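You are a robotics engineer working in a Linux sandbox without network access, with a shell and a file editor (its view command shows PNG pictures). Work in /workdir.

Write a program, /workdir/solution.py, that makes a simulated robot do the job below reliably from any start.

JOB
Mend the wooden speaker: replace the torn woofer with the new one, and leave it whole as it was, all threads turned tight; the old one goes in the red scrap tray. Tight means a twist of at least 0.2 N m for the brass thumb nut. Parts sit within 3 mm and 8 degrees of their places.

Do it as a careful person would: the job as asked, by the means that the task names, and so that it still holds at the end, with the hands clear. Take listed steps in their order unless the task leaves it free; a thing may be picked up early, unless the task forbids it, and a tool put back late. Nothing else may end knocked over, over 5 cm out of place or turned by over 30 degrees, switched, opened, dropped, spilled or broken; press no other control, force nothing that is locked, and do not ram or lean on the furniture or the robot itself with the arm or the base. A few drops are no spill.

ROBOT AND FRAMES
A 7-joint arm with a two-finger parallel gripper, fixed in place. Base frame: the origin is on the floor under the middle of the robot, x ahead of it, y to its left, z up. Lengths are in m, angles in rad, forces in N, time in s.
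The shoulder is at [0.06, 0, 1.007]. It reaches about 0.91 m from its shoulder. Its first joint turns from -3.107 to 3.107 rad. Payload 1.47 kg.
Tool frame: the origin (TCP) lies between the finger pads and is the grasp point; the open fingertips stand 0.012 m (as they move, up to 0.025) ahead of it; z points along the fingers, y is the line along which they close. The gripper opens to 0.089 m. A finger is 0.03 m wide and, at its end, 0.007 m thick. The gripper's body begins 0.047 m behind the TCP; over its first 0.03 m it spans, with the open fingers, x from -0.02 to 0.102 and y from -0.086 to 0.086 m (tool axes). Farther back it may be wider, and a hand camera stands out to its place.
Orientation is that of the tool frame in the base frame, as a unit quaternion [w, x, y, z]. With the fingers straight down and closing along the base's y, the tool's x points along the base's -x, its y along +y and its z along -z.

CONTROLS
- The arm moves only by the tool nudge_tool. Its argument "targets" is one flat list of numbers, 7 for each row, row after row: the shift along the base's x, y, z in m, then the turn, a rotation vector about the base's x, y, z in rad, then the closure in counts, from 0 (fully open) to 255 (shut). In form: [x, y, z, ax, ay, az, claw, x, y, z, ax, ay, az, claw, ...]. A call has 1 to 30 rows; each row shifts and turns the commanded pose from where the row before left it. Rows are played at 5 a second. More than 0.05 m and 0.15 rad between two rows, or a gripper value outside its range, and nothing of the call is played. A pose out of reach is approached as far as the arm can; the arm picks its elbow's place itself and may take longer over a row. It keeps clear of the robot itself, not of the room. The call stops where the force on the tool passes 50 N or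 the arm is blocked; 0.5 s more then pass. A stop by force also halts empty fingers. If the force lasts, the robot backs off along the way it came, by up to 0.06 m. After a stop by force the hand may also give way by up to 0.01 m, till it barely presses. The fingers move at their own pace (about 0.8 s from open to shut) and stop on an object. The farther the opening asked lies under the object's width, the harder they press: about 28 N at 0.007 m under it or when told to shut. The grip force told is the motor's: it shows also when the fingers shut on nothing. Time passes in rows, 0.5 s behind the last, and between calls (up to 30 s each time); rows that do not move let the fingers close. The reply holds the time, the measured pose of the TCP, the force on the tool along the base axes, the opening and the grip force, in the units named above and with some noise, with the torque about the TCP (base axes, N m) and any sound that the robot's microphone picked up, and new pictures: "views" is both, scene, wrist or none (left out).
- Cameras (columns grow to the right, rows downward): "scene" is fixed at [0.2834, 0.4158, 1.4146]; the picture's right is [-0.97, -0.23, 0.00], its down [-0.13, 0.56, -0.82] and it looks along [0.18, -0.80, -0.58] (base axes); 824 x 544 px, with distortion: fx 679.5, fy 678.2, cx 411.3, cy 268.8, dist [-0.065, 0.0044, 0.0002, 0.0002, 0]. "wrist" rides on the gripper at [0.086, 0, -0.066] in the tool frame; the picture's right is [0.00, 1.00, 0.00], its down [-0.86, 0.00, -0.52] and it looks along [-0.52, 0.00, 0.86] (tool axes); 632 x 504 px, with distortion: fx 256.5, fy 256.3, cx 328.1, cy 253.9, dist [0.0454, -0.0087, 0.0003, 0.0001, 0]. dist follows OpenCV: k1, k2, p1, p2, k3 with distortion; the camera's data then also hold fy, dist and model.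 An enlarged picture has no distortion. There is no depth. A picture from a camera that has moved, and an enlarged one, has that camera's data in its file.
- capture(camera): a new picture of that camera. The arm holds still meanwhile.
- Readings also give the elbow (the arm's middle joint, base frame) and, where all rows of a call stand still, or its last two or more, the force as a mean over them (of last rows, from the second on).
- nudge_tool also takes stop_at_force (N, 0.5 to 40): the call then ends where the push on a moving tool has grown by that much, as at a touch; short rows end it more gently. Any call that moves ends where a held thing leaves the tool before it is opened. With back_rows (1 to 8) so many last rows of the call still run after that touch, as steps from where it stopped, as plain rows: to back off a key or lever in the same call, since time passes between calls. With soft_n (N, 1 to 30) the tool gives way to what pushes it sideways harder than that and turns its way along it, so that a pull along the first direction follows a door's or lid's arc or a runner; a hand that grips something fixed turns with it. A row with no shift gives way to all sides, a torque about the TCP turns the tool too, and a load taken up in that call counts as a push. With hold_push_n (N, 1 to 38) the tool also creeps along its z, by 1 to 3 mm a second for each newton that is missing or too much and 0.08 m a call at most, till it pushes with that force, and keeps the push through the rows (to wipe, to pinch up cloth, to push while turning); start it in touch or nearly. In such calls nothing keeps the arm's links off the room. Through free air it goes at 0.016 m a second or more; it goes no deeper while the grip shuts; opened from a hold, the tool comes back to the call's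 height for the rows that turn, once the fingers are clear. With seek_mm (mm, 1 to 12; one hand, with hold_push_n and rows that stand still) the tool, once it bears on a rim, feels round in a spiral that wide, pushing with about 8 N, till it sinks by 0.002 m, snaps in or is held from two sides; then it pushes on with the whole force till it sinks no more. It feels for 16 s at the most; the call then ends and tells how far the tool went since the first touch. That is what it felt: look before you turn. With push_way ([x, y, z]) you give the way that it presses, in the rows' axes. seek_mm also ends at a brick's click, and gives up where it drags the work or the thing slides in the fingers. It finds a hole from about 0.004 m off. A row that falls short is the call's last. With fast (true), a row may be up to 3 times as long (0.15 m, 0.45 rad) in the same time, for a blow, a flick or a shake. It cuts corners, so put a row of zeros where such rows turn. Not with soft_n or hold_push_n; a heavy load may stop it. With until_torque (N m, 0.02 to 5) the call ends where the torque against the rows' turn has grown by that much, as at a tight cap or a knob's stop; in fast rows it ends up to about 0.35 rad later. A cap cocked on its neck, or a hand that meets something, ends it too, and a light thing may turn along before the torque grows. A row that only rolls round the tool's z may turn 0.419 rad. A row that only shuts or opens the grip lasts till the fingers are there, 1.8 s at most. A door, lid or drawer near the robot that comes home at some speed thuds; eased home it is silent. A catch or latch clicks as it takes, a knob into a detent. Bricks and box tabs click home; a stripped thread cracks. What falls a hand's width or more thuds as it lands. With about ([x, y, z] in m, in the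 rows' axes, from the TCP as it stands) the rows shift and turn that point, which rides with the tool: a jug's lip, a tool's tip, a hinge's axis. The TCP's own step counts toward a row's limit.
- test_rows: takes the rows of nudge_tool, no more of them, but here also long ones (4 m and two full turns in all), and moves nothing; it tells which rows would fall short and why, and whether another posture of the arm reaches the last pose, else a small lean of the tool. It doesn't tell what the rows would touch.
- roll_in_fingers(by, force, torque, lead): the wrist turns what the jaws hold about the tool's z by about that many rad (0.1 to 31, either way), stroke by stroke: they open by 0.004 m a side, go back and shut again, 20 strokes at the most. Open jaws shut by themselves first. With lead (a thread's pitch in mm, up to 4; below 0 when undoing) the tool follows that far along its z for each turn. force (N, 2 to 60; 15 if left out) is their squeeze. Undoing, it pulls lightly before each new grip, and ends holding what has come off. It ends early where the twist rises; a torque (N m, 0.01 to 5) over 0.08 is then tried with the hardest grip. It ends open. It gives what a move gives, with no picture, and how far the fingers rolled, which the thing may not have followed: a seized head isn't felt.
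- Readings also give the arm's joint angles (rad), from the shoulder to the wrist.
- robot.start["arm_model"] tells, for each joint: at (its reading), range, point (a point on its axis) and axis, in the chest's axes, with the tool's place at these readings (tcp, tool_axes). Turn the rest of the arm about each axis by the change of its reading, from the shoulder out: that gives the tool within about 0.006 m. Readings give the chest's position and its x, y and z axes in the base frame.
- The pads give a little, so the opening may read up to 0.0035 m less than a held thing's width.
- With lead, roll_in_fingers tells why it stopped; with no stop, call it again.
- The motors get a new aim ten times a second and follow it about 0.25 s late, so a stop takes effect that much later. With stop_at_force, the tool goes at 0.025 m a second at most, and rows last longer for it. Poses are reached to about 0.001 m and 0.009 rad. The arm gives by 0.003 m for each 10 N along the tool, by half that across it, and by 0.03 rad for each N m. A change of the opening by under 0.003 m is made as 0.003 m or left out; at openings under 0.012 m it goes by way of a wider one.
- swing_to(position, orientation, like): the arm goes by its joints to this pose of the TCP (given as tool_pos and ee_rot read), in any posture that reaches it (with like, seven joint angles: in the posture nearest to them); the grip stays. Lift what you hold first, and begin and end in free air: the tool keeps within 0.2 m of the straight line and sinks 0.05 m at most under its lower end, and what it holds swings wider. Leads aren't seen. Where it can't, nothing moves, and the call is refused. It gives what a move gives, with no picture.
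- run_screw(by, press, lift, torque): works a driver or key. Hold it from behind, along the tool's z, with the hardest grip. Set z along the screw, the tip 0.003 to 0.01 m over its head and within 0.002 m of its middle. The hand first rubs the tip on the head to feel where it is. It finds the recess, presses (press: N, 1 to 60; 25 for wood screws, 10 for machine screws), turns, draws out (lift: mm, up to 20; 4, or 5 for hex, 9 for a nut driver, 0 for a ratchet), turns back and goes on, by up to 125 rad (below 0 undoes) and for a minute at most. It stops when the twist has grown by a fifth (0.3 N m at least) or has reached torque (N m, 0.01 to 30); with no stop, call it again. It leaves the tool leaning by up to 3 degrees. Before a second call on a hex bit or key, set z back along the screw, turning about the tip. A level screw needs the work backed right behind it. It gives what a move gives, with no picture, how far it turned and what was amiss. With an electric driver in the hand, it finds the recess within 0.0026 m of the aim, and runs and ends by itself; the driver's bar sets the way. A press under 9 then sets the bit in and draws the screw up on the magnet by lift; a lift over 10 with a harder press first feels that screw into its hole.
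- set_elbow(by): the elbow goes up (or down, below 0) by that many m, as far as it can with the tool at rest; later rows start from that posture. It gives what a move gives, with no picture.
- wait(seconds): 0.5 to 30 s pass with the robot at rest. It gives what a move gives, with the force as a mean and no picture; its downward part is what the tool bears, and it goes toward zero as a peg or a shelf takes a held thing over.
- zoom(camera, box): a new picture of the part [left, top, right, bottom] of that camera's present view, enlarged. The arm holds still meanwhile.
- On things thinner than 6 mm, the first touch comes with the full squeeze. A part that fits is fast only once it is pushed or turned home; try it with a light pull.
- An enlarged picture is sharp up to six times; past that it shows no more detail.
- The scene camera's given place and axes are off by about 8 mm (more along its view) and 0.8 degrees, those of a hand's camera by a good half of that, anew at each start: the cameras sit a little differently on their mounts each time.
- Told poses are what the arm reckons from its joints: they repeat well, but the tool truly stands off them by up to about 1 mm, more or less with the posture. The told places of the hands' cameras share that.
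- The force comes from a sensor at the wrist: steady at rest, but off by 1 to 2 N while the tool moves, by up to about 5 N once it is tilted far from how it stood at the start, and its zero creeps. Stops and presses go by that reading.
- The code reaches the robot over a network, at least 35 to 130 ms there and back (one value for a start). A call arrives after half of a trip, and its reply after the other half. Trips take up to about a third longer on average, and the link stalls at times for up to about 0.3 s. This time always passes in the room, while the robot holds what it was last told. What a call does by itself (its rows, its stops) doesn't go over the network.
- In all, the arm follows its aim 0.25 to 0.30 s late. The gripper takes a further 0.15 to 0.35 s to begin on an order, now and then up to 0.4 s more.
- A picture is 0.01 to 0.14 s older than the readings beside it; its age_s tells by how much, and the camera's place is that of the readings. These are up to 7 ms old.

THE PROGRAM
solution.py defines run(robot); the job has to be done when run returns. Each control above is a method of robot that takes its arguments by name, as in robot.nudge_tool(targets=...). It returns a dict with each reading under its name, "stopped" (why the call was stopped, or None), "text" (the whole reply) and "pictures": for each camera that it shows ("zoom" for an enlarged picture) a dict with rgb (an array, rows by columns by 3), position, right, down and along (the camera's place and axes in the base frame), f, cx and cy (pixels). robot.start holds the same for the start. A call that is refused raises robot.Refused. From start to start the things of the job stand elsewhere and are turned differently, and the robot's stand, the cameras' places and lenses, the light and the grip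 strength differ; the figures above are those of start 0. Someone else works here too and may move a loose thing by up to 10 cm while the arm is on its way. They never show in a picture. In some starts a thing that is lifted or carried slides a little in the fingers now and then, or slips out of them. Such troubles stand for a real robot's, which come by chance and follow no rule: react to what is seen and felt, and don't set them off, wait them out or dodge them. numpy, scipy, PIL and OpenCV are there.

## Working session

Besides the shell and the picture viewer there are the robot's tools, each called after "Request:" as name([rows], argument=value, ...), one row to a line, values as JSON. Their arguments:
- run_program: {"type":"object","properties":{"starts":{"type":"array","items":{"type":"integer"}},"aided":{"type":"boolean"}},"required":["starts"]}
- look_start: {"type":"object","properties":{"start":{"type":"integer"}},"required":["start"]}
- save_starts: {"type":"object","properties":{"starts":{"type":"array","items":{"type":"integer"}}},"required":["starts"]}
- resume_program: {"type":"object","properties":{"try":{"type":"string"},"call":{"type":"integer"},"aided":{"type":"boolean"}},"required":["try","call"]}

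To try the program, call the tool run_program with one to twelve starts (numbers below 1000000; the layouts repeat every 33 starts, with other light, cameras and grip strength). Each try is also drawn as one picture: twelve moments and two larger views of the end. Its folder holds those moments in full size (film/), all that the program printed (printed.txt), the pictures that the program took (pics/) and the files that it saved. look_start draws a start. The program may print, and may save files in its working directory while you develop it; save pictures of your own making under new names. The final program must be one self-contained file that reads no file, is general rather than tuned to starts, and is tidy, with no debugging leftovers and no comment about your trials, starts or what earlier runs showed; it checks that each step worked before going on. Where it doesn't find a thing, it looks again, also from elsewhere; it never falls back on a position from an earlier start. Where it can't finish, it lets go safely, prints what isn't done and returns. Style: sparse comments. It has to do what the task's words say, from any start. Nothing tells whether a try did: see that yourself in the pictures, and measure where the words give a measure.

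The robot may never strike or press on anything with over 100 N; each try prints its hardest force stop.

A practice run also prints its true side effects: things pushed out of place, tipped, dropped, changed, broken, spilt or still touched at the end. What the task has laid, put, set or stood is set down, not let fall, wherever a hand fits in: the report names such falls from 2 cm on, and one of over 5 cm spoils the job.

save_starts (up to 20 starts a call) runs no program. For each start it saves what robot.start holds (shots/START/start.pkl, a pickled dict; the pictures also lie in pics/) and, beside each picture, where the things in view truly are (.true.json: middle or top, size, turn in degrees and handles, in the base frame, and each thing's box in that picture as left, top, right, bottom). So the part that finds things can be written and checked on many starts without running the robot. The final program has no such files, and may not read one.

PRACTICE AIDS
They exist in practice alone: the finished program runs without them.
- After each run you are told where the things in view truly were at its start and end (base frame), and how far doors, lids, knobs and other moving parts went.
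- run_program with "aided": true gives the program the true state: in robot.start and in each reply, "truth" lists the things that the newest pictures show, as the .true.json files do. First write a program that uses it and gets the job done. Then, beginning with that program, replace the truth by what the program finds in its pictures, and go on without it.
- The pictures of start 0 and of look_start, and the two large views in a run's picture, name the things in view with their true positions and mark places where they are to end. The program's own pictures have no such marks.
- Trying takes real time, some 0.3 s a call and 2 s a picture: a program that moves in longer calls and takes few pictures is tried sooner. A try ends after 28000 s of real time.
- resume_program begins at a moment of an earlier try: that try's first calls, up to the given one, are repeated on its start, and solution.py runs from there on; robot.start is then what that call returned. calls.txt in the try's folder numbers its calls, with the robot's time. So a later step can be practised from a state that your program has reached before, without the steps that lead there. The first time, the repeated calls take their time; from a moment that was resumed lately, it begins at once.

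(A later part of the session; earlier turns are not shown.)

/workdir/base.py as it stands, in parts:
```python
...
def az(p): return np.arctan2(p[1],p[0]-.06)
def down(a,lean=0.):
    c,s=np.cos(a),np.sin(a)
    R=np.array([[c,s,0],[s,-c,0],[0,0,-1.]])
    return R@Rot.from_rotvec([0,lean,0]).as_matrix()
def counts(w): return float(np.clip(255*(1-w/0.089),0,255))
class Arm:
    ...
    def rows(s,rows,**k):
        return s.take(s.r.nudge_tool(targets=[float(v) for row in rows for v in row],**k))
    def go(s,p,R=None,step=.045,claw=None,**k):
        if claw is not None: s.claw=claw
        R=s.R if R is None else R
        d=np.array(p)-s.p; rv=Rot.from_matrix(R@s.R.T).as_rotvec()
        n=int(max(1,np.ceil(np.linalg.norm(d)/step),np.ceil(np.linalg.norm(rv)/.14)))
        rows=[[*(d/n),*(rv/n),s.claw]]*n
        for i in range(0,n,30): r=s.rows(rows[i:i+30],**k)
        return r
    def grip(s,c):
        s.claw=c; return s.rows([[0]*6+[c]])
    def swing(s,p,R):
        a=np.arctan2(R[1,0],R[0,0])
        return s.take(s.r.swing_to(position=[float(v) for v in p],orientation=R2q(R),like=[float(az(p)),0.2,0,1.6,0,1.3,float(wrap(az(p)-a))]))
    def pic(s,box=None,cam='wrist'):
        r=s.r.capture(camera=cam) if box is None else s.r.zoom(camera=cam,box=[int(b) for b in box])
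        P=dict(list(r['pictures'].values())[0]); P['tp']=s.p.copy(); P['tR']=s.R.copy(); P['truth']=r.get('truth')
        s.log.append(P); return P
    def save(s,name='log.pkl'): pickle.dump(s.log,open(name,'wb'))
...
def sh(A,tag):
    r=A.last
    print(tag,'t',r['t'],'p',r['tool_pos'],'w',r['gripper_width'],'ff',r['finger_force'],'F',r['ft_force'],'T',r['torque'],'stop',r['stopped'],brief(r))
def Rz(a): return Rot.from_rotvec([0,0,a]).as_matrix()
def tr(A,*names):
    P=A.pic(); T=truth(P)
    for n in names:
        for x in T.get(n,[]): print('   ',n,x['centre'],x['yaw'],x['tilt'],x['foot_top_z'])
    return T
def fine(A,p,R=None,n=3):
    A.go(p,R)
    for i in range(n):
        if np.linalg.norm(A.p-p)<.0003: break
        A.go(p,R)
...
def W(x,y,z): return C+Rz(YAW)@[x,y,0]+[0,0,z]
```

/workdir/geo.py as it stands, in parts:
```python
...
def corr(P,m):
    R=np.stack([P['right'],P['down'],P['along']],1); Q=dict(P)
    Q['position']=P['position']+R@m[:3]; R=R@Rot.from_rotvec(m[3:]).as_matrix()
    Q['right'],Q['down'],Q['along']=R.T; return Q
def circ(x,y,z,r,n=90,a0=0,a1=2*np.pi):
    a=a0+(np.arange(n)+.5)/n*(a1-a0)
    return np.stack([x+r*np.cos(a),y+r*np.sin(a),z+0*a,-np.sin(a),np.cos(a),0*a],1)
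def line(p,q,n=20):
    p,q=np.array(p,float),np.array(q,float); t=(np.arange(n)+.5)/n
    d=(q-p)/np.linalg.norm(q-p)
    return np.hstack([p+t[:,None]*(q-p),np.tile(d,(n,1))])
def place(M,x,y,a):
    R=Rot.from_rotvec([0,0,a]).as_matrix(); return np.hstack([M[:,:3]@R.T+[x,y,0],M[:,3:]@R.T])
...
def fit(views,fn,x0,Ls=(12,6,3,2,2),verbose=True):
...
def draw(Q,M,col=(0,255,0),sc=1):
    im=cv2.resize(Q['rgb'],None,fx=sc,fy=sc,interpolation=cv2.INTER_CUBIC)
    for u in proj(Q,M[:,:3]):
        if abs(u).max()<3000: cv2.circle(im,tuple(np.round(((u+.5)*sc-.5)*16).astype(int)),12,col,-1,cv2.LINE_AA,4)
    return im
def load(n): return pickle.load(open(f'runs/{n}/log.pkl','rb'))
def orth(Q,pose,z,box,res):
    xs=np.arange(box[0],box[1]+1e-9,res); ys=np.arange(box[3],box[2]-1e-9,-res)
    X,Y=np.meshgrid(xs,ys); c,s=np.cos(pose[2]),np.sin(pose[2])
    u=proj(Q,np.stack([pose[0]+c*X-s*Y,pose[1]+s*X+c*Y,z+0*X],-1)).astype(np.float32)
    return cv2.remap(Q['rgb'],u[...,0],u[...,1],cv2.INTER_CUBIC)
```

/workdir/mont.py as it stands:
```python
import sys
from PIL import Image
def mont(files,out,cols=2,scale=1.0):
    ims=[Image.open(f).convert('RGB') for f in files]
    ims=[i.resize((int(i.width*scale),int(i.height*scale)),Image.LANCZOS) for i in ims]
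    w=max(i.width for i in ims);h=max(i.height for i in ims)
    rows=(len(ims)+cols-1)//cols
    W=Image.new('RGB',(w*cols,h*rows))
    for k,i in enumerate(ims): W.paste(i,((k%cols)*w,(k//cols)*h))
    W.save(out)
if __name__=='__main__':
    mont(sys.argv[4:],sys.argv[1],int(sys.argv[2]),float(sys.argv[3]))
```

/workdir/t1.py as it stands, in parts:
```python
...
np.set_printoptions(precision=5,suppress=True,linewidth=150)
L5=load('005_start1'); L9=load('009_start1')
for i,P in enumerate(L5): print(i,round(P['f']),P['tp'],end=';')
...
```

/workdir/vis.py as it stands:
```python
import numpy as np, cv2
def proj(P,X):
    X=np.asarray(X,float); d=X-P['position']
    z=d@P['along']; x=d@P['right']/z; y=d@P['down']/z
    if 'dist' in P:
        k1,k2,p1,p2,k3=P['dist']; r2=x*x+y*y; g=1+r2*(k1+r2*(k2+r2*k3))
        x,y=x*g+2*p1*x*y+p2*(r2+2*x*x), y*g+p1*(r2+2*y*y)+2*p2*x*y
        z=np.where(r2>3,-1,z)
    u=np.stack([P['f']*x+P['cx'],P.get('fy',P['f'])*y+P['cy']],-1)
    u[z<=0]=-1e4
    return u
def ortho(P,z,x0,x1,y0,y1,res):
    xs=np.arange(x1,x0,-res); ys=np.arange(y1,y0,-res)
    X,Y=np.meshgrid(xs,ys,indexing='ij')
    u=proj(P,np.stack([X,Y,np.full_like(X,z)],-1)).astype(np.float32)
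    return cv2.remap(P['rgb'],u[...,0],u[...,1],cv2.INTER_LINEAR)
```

View /workdir/m.png

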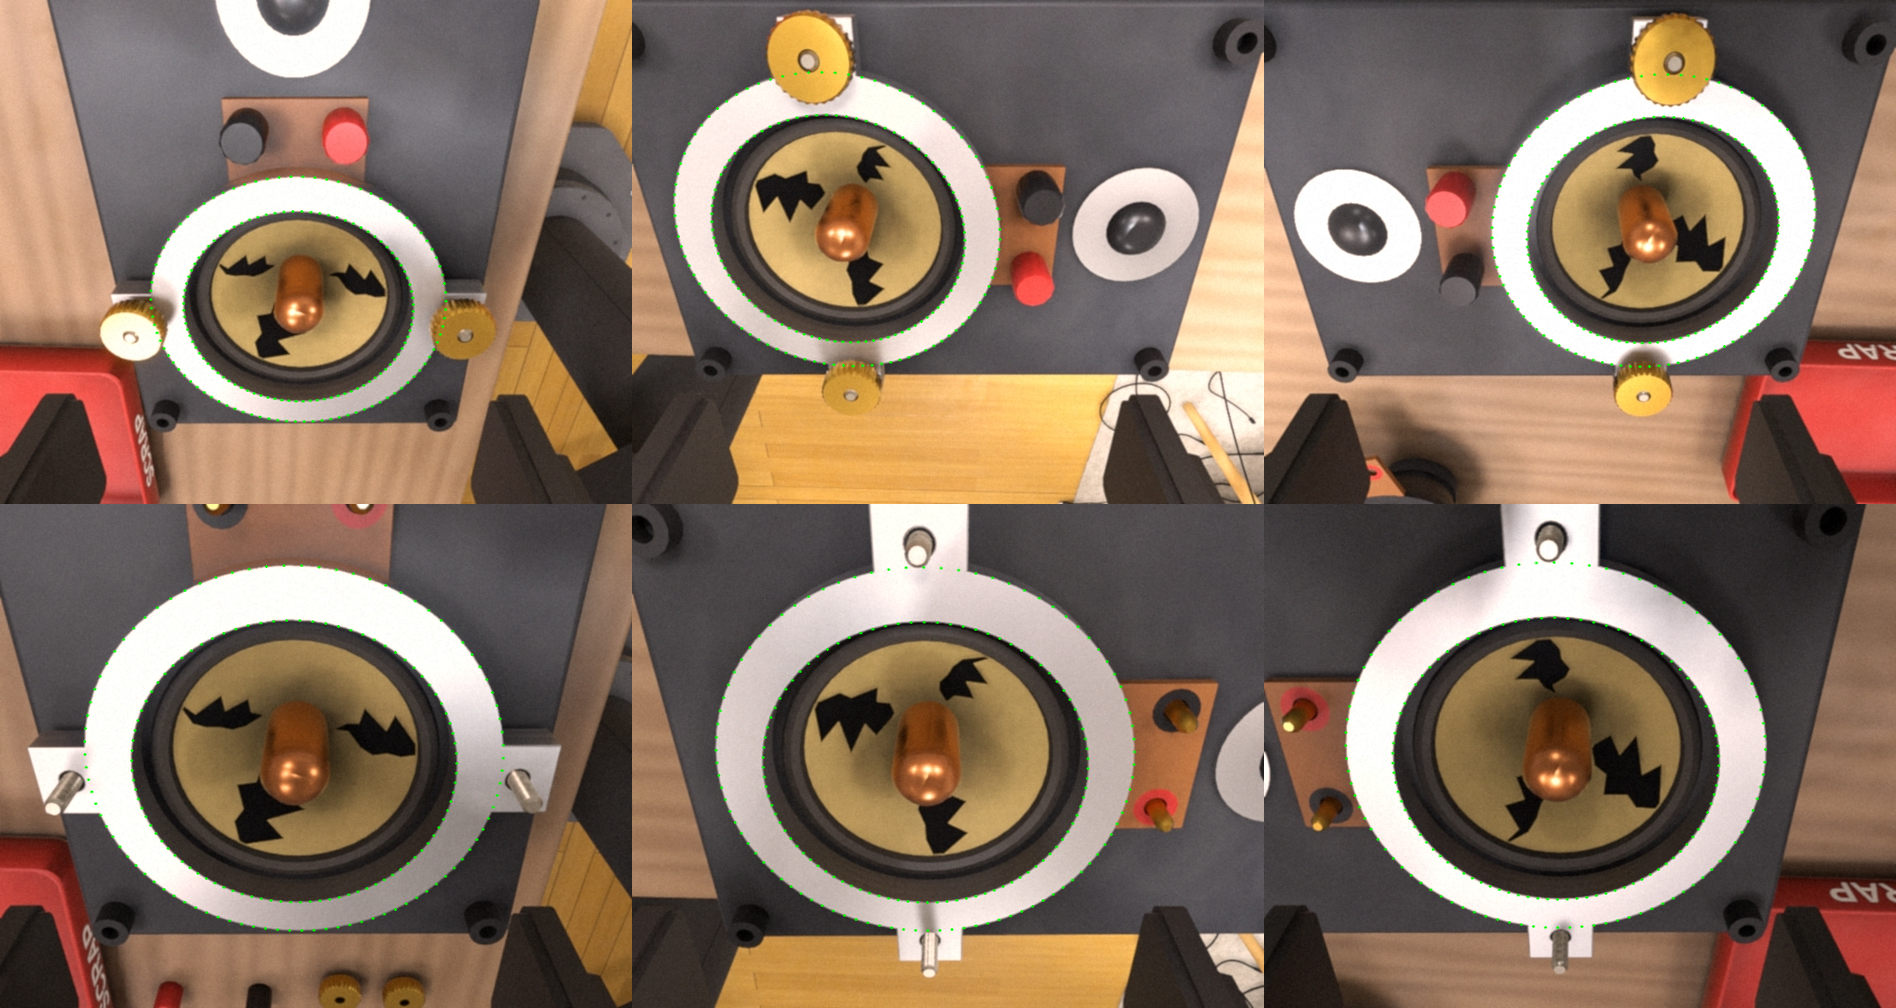

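```bash
cd /workdir; cat > body.py <<'EOF'
def views(A,c,z,box=[190,130,470,355],ks=(0,1,-1,-2),lean=0):
    for k in ks:
        A.swing([c[0],c[1],z],down(YAW+k*np.pi/2,lean)); A.pic(box)
def run(robot):
    robot.start=robot.wait(seconds=.5)
    A=Arm(robot); A.claw=0
    A.go(A.p+[0,0,.03]); R=down(YAW)
    p=np.array([.13,.52,0])
    A.go([.36,.30,.92],R); A.go(p+[0,0,.92],R); A.pic();  A.go(p+[0,0,.77]); tr(A,'clamp ring')
    A.go(p+[0,0,.75],step=.002,stop_at_force=2.5); sh(A,'touch')
    for i in range(8):
        A.rows([[0,0,-.0007,0,0,0,0],[0]*7,[0]*7]); sh(A,'push')
    A.go(A.p+[0,0,.004]); A.grip(counts(.07)); sh(A,'rel'); A.go(A.p+[0,0,.1]); A.grip(0); tr(A,'clamp ring'); A.pic([190,130,470,355])
    c=np.array([.5677,.1035,0])
    A.go(A.p+[0,0,.07])
    A.swing(c+[0,0,.92],R); A.grip(counts(.040)); fine(A,c+[0,0,.88],R)
    A.go(c+[0,0,.843],R,step=.005,stop_at_force=4)
    A.grip(255); A.go(A.p+[0,0,.01],step=.002); A.go(A.p+[0,0,.09],step=.01); sh(A,'lift')
    t=np.array([.569,.364,0])+Rz(np.radians(-45))@[-.0165,0,0]; R=down(np.radians(-45))
    A.go(t+[0,0,.94],R); A.pic(); A.go(t+[0,0,.825],R);A.go(t+[0,0,.80],step=.002,stop_at_force=4); sh(A,'tray')
    A.grip(counts(.04)); A.go(A.p+[0,0,.12]); A.grip(0); tr(A,'torn woofer'); A.pic([190,130,470,355])
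    views(A,W(-.01,0,0),.93,box=[150,100,506,384])
    views(A,W(.043,0,0),.89,box=[230,160,426,316],ks=(0,1,-2))
    views(A,W(-.036,-.069,0),.89,box=[230,160,426,316],ks=(0,1,-1))
    views(A,W(.105,-.07,0),.89,box=[230,160,426,316],ks=(0,1,-1))
    A.go(A.p+[0,0,.08])
    w=np.array([.871,.194,0]); a=az(w)
    for d,da in ((.16,0),(.17,.12),(.17,-.12)):
        b=a+da; p=np.array([.06,0,0])+(np.hypot(.811,.194)-d)*np.array([np.cos(b),np.sin(b),0])+[0,0,.92]
        A.swing(p,down(np.arctan2(*(w-p)[1::-1]),.75)); sh(A,'look'); A.pic(); A.pic([190,100,470,325])
    A.save()
EOF
cat base.py body.py > solution.py
```

```text
(no output)
```

Request:
resume_program(try="009_start1", call=198, aided=true)

```text
start 1: the program ran to its end; ended at 640 s after 78 calls; force stops 0; side effects: none; picture: runs/011_start1/film.png
truly, at the start (base frame, m): speaker cabinet middle [0.594, 0.079, 0.796], turned -43.0 degrees; woofer middle [0.864, 0.179, 0.774], turned -115.0 degrees; clamp ring middle [0.568, 0.104, 0.832], turned -43.0 degrees; brass thumb nut middle [0.521, 0.053, 0.845], turned -43.0 degrees; brass thumb nut middle [0.615, 0.154, 0.845], turned -43.0 degrees; red terminal cap middle [0.613, 0.037, 0.836], turned -43.0 degrees; black terminal cap middle [0.637, 0.064, 0.836], turned -43.0 degrees; wire guard middle [0.594, 0.079, 0.852], turned -43.0 degrees; torn woofer middle [0.58, 0.092, 0.806], turned -43.0 degrees; scrap tray top [0.569, 0.364, 0.744], turned -45.0 degrees; red scrap tray middle [0.569, 0.364, 0.755], turned -45.0 degrees
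truly, at the end (base frame, m): speaker cabinet middle [0.594, 0.079, 0.796], turned -43.0 degrees; woofer middle [0.864, 0.179, 0.774], turned -115.0 degrees; clamp ring middle [0.13, 0.521, 0.746], turned -42.0 degrees; brass thumb nut middle [0.399, 0.229, 0.747], turned 31.0 degrees; brass thumb nut middle [0.37, 0.201, 0.747], turned -7.0 degrees; black terminal cap middle [0.428, 0.273, 0.749], turned -43.0 degrees; wire guard middle [0.33, 0.47, 0.768], turned 47.0 degrees; torn woofer middle [0.569, 0.366, 0.778], turned -45.0 degrees; body sleeve middle [0.997, -0.106, 0.775], turned -45.0 degrees; red scrap tray middle [0.569, 0.364, 0.755], turned -45.0 degrees; speaker leaflet middle [0.966, 0.424, 0.873], turned -50.0 degrees; cream knob middle [1.089, -0.085, 0.748], turned -45.0 degrees
e tool changed by as much as was asked; the commanded pose now lies on the row's line, as far along as the tool got
push t 530.9 p [0.1307, 0.5199, 0.757] w 0.0885 ff 0.1 F [-0.5, -0.9, 0.4] T [0.0, -0.02, -0.02] stop None mean force: [-0.59, -0.86, 0.46]
push t 532.2 p [0.1307, 0.5201, 0.7568] w 0.0893 ff 0.1 F [-0.3, -0.6, 2.3] T [0.02, 0.01, 0.01] stop None mean force: [-0.36, -0.81, 2.06]
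push t 533.5 p [0.1307, 0.52, 0.7568] w 0.0893 ff 0.1 F [-0.3, -0.2, 2.5] T [0.04, 0.01, -0.01] stop None mean force: [-0.27, -0.2, 2.43]
push t 534.8 p [0.1307, 0.5201, 0.7565] w 0.0897 ff 0.3 F [-0.3, -1.2, 4.7] T [0.0, 0.02, -0.01] stop None mean force: [-0.29, -1.25, 4.67]
push t 536.2 p [0.1306, 0.52, 0.7563] w 0.0901 ff 1.7 F [0.6, -2.2, 6.7] T [-0.01, 0.04, 0.04] stop None mean force: [0.6, -2.15, 6.5]
push t 537.5 p [0.1306, 0.52, 0.7563] w 0.0901 ff 1.3 F [0.7, -2.3, 6.6] T [-0.01, 0.05, 0.02] stop None mean force: [0.71, -2.16, 6.69]
push t 538.8 p [0.1308, 0.5203, 0.7561] w 0.0904 ff 3.1 F [0.0, -2.6, 8.7] T [-0.1, 0.11, 0.01] stop None mean force: [-0.08, -2.64, 8.67]
push t 540.1 p [0.1309, 0.5204, 0.7561] w 0.0904 ff 3.2 F [0.0, -2.5, 8.7] T [-0.1, 0.12, 0.0] stop None mean force: [-0.02, -2.53, 8.71]
rel t 543.2 p [0.129, 0.5194, 0.7621] w 0.0699 ff 1.1 F [-0.1, -1.5, 1.9] T [-0.02, 0.07, 0.01] stop stopped in row 1: the held thing left the tool; the commanded pose is now the measured one mean force: [-0.29, -2.59, 9.07] | stopped in row 1: the held thing left the tool; the commanded pose is now the measured one
    clamp ring [0.13, 0.521, 0.746] -42.0 0 [0.74, 0.752]
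lift t 564.8 p [0.5683, 0.1032, 0.9427] w 0.022 ff 27.5 F [-0.1, -0.5, -3.7] T [0.07, 0.01, -0.01] stop None 
tray t 572.3 p [0.5576, 0.3771, 0.8147] w 0.022 ff 28.1 F [0.2, -0.1, -2.1] T [0.12, -0.05, -0.02] stop stopped in row 8: the force on the tool changed by as much as was asked; the commanded pose now lies on the row's line, as far along as the tool got stopped in row 8: the force on the tool changed by as much as was asked; the commanded pose now lies on the row's line, as far along as the tool got
    torn woofer [0.569, 0.366, 0.778] -45.0 0 [0.744, 0.813]
look t 631.7 p [0.7154, 0.1565, 0.9196] w 0.0889 ff 0.0 F [-0.3, -0.5, 0.2] T [0.01, 0.01, 0.0] stop None 
look t 635.3 p [0.6821, 0.2308, 0.9201] w 0.0889 ff 0.1 F [-0.3, -0.3, -0.1] T [0.01, -0.02, 0.01] stop None 
look t 639.6 p [0.7191, 0.0759, 0.9205] w 0.0889 ff 0.1 F [-0.3, -0.1, 0.0] T [-0.03, -0.01, -0.05] stop None
```

```bash
cd /workdir; D=$(ls -d runs/* | tail -1); tail -1 $D/calls.txt; cut -c1-150 $D/printed.txt | head -5; python3 mont.py m.png 3 .9 $(ls $D/pics/*zoom.png | tail -17|sed -n '1,2p;6p;9p;12p;15p')
```

```text
276 639.9 s zoom
    clamp ring [0.129, 0.52, 0.755] -43.0 1 [0.748, 0.762]
touch t 529.6 p [0.1307, 0.5199, 0.757] w 0.0889 ff 0.0 F [-0.7, -0.4, 0.7] T [0.02, -0.01, -0.03] stop stopped in row 10: the force on the tool chang
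push t 530.9 p [0.1307, 0.5199, 0.757] w 0.0885 ff 0.1 F [-0.5, -0.9, 0.4] T [0.0, -0.02, -0.02] stop None mean force: [-0.59, -0.86, 0.46]
push t 532.2 p [0.1307, 0.5201, 0.7568] w 0.0893 ff 0.1 F [-0.3, -0.6, 2.3] T [0.02, 0.01, 0.01] stop None mean force: [-0.36, -0.81, 2.06]
push t 533.5 p [0.1307, 0.52, 0.7568] w 0.0893 ff 0.1 F [-0.3, -0.2, 2.5] T [0.04, 0.01, -0.01] stop None mean force: [-0.27, -0.2, 2.43]
```

View /workdir/m.png

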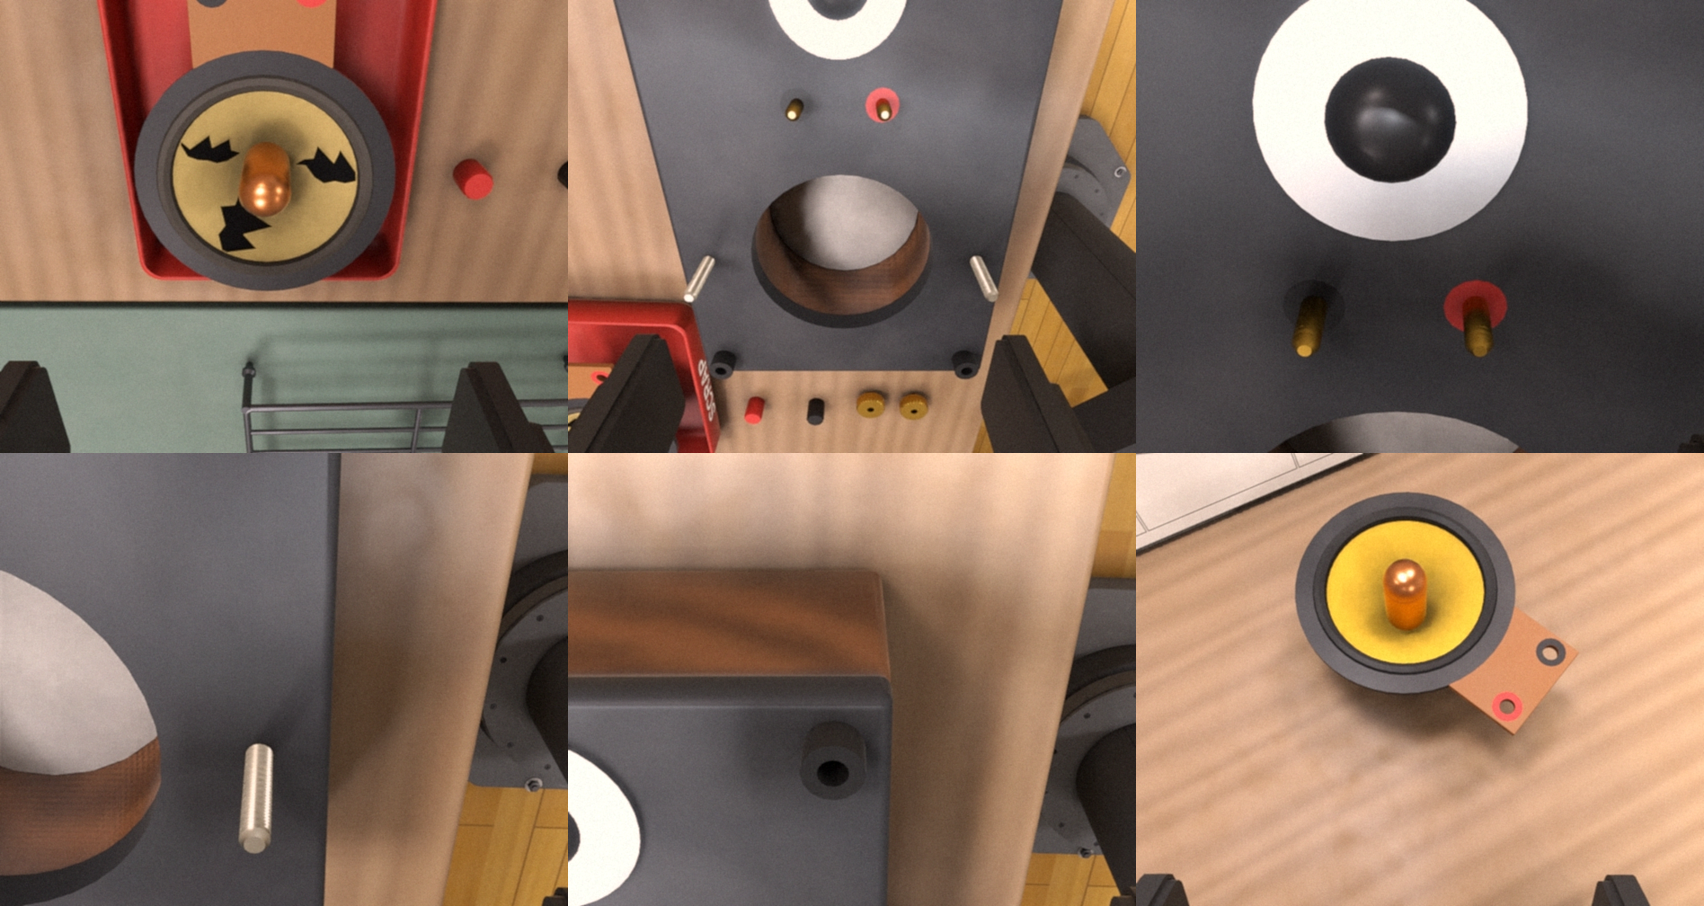

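```bash
cd /workdir; cat > t2.py <<'EOF'
from geo import *
L=load('010_start1')
Z=[P for P in L if P['f']>300]
a,b=Z[0]['rgb'],Z[1]['rgb']
ims=[cv2.resize(np.clip((i[180:380,x0:x0+200]/255.)**.6*255,0,255).astype(np.uint8),None,fx=2.5,fy=2.5,interpolation=cv2.INTER_CUBIC) for x0 in (50,400) for i in (a,b)]
cv2.imwrite('m.png',np.hstack(ims)[...,::-1])
EOF
python3 t2.py
```

```text
(no output)
```

View /workdir/m.png

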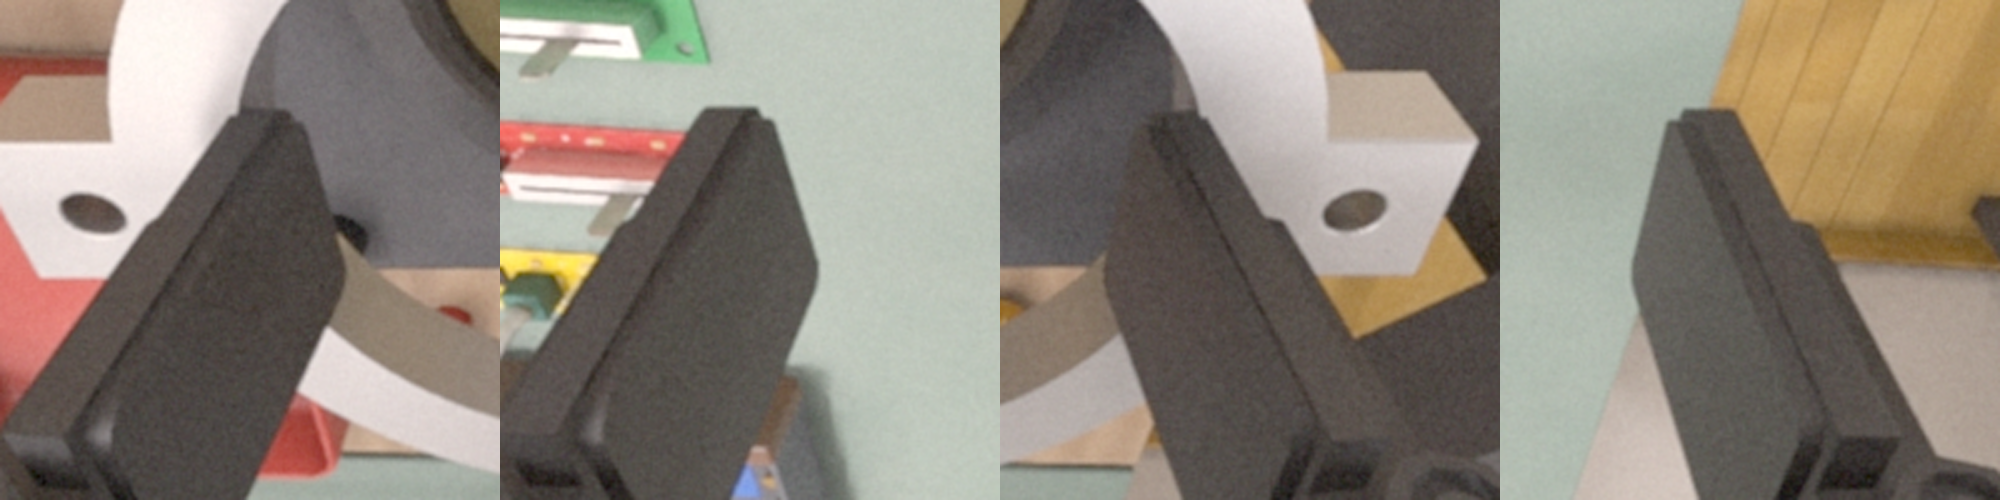

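```bash
cd /workdir
cat > t3.py <<'EOF'
from geo import *
m=np.array([.0051,-.00327,-.00652,-.00178,.00453,-.00904])
L11=load('011_start1'); L5=load('005_start1'); L4=load('004_start1'); L10=load('010_start1')
for i,P in enumerate(L11): print(i,round(P['f']),P['tp'],end=';')
pose=(.594+.0016,.079+.0002,np.radians(-43))
def grid(im,box,res):
    im=np.clip((im/255.)**.7*255,0,255).astype(np.uint8)
    for x in np.arange(-.12,.121,.02):
        u=int(round((x-box[0])/res)); cv2.line(im,(u,0),(u,8),(0,255,0)); cv2.putText(im,'%d'%round(x*1000),(u-10,20),0,.35,(0,255,0))
    for y in np.arange(-.08,.081,.02):
        v=int(round((box[3]-y)/res)); cv2.line(im,(0,v),(8,v),(0,255,0)); cv2.putText(im,'%d'%round(y*1000),(10,v+4),0,.35,(0,255,0))
    return im
box=(-.13,.13,-.095,.095);res=.0003
Z=[P for P in L11 if abs(P['tp'][2]-.93)<.002 and abs(P['tp'][0]-.586)<.005]
ims=[grid(orth(corr(P,m),pose,z,box,res),box,res) for P,z in ((Z[1],.822),(L5[9],.826),(L4[2],.858),(L4[0],.858))]
cv2.imwrite('m.png',np.vstack([np.hstack(ims[:2]),np.hstack(ims[2:])])[...,::-1])
EOF
python3 t3.py
```

```text
0 256 [0.1309 0.5203 0.9197];1 256 [0.1291 0.52   0.7706];2 256 [0.129  0.5201 0.8613];3 579 [0.129  0.5201 0.8613];4 256 [0.5576 0.3743 0.9406];5 256 [0.5571 0.3759 0.9342];6 579 [0.5571 0.3759 0.9342];7 461 [0.5864 0.0863 0.9305];8 461 [0.5866 0.0858 0.9306];9 461 [0.5864 0.0859 0.9301];10 461 [0.5869 0.0858 0.9303];11 832 [0.6252 0.0498 0.8897];12 832 [0.6256 0.0498 0.8902];13 832 [0.6252 0.0497 0.89  ];14 832 [0.5205 0.0529 0.8904];15 832 [0.5207 0.0531 0.8904];16 832 [0.5206 0.0532 0.8905];17 832 [ 0.6233 -0.044   0.8901];18 832 [ 0.6232 -0.0436  0.8901];19 832 [ 0.6231 -0.0443  0.8901];20 256 [0.7154 0.1565 0.9196];21 581 [0.7154 0.1565 0.9196];22 256 [0.6821 0.2308 0.9201];23 581 [0.6821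 0.2308 0.9201];24 256 [0.7191 0.0759 0.9205];25 581 [0.7191 0.0759 0.9205];
```

View /workdir/m.png

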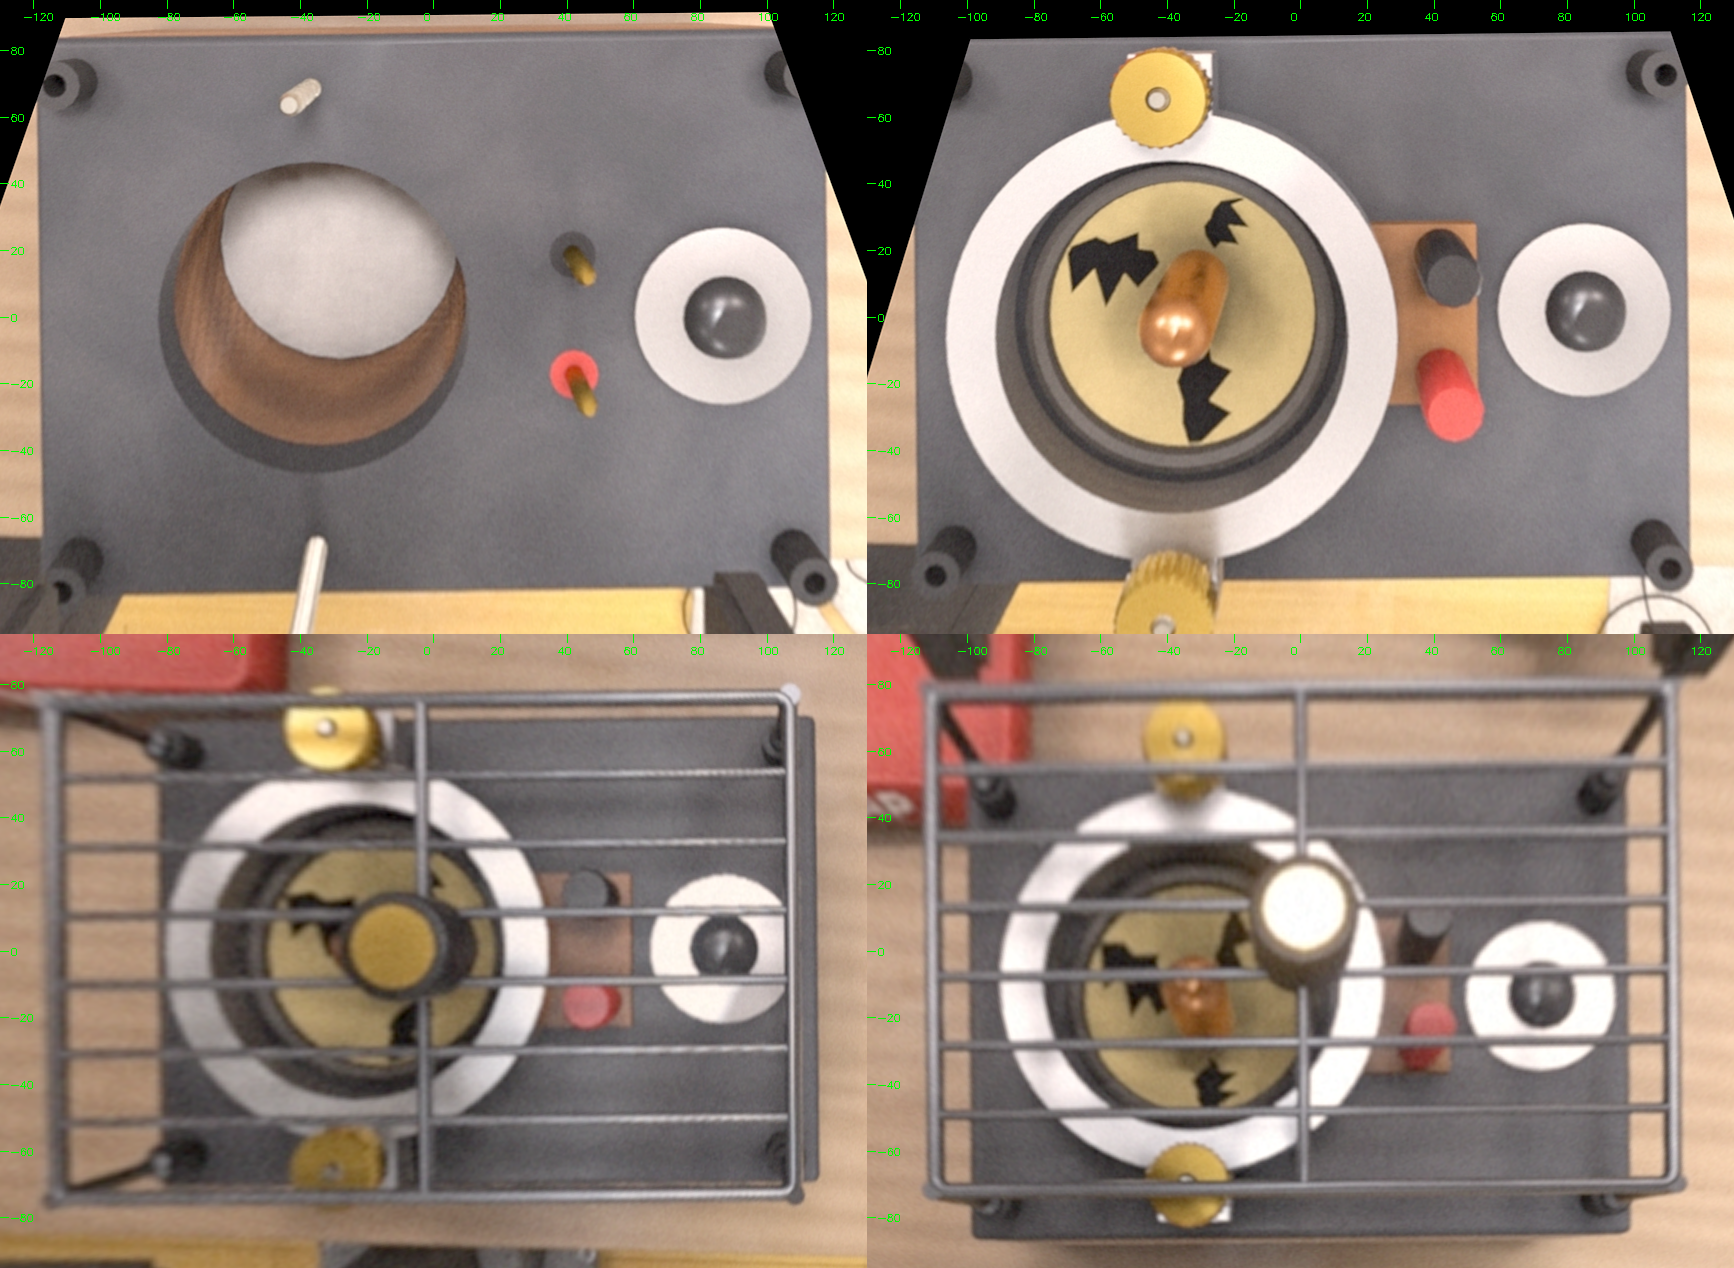

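```bash
cd /workdir; cat > t4.py <<'EOF'
from geo import *
import sys
m=np.array([.0051,-.00327,-.00652,-.00178,.00453,-.00904])
L11=load('011_start1'); L5=load('005_start1'); L4=load('004_start1'); L10=load('010_start1'); L9=load('009_start1')
V=[]
def add(L,k):
    for P in L: P['k']=k; V.append(P)
add(L11[7:20],'empty'); add(L5[7:14:2],'nuts'); add(L9[:4],'ring'); add([P for P in L10 if abs(P['tp'][2]-.92)<.002 and P['f']>300],'woofer'); add(L4[1:8:2],'guard')
p0=dict(x=.5956,y=.0792,a=np.radians(-42.5),twx=.087,twz=.8235,twr=.026,holer=.046,bz=.822,postx=.042,posty=.018,discr=.007,postz=.8405,postr=.0015,
 studz=.853,studr=.002,study=.069,sx=.107,sy=.072,sz=.832,sr=.0065,shr=.003,nutz=.852,nutr=.0125,nuth=.0033,capz=.845,capr=.007,ringo=.0635,ringi=.0497,
 coner=.040,conez=.823,tabz=.826,tabr=.007,earw=.011,earl=.080,knobz=.880,knobr=.0115,tabx=.053,taby=.027,rimr=.056,rimz=.826,bx=.12,by=.085,bez=.821)
names=list(p0)
def model(g,k):
    M=[circ(g['twx'],0,g['twz'],g['twr'],60)]
    for s in (1,-1):
        if k!='guard':
            for t in (1,-1): M+=[circ(t*g['sx'],s*g['sy'],g['sz'],g['shr'],12)]
        if k=='empty':
            M+=[circ(g['postx'],s*g['posty'],g['postz'],g['postr'],10)]
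        if k in('empty','ring','woofer'): M+=[circ(-.036,s*g['study'],g['studz'],g['studr'],12)]
        if k=='nuts':
            M+=[circ(-.036,s*g['study'],g['nutz'],g['nutr'],30),circ(-.036,s*g['study'],g['nutz'],g['nuth'],12),circ(g['postx'],s*g['posty'],g['capz'],g['capr'],20)]
        if k=='ring':
            M+=[line([-.036-g['earw'],s*g['earl'],.838],[-.036+g['earw'],s*g['earl'],.838],8)]+[line([-.036+t*g['earw'],s*.065,.838],[-.036+t*g['earw'],s*.079,.838],6) for t in (1,-1)]
        if k in('ring','woofer'):
            M+=[circ(g['postx'],s*g['posty'],g['tabz'],g['tabr'],20),line([.03,s*g['taby'],g['tabz']],[.05,s*g['taby'],g['tabz']],8)]
    if k=='empty': M+=[circ(-.036,0,g['bz'],g['holer']),circ(g['postx'],-g['posty'],g['bz'],g['discr'],20)]
    if k in('nuts','ring','guard'): M+=[circ(-.036,0,.838,g['ringo']),circ(-.036,0,.838,g['ringi'])]
    if k in('nuts','ring','woofer'): M+=[circ(-.036,0,g['conez'],g['coner'],60),line([g['tabx'],-.025,g['tabz']],[g['tabx'],.025,g['tabz']],12)]
    if k=='woofer': M+=[circ(-.036,0,g['rimz'],g['rimr'],60)]
    if k=='guard': M+=[circ(0,0,g['knobz'],g['knobr'],30)]
    return np.vstack(M)
def fn(x,P):
    g=dict(zip(names,x[6:]))
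    return corr(P,x[:6]),place(model(g,P['k']),g['x'],g['y'],g['a'])
x=fit(V,fn,list(m)+list(p0.values()),Ls=(6,4,3,2))
print(x[:6].round(5)); print({k:round(float(v)*1000,2) for k,v in zip(names,x[6:])})
pickle.dump(x,open('x4.pkl','wb'))
ims=[draw(*fn(x,V[i])) for i in (0,4,11,14,18,22)]
cv2.imwrite('m.png',np.vstack([np.hstack(ims[:3]),np.hstack(ims[3:])])[...,::-1])
EOF
time python3 t4.py
```

```text
6 5841 0.312
4 5926 0.293
3 5684 0.291
2 4987 0.219
[ 0.0053  -0.00343 -0.00684 -0.00276  0.00322 -0.00578]
{'x': 595.83, 'y': 79.44, 'a': -743.01, 'twx': 85.94, 'twz': 824.22, 'twr': 26.14, 'holer': 46.76, 'bz': 822.27, 'postx': 41.93, 'posty': 18.03, 'discr': 7.07, 'postz': 838.31, 'postr': 1.49, 'studz': 853.09, 'studr': 2.02, 'study': 68.99, 'sx': 106.96, 'sy': 71.93, 'sz': 832.13, 'sr': 6.5, 'shr': 3.17, 'nutz': 851.99, 'nutr': 12.34, 'nuth': 3.32, 'capz': 845.41, 'capr': 7.13, 'ringo': 63.62, 'ringi': 49.72, 'coner': 40.07, 'conez': 824.12, 'tabz': 826.07, 'tabr': 7.35, 'earw': 11.88, 'earl': 79.59, 'knobz': 879.74, 'knobr': 10.98, 'tabx': 52.87, 'taby': 27.02, 'rimr': 55.94, 'rimz': 825.98, 'bx': 120.0, 'by': 85.0, 'bez': 821.0}
real	0m14.204s
user	0m17.115s
sys	0m0.267s
```

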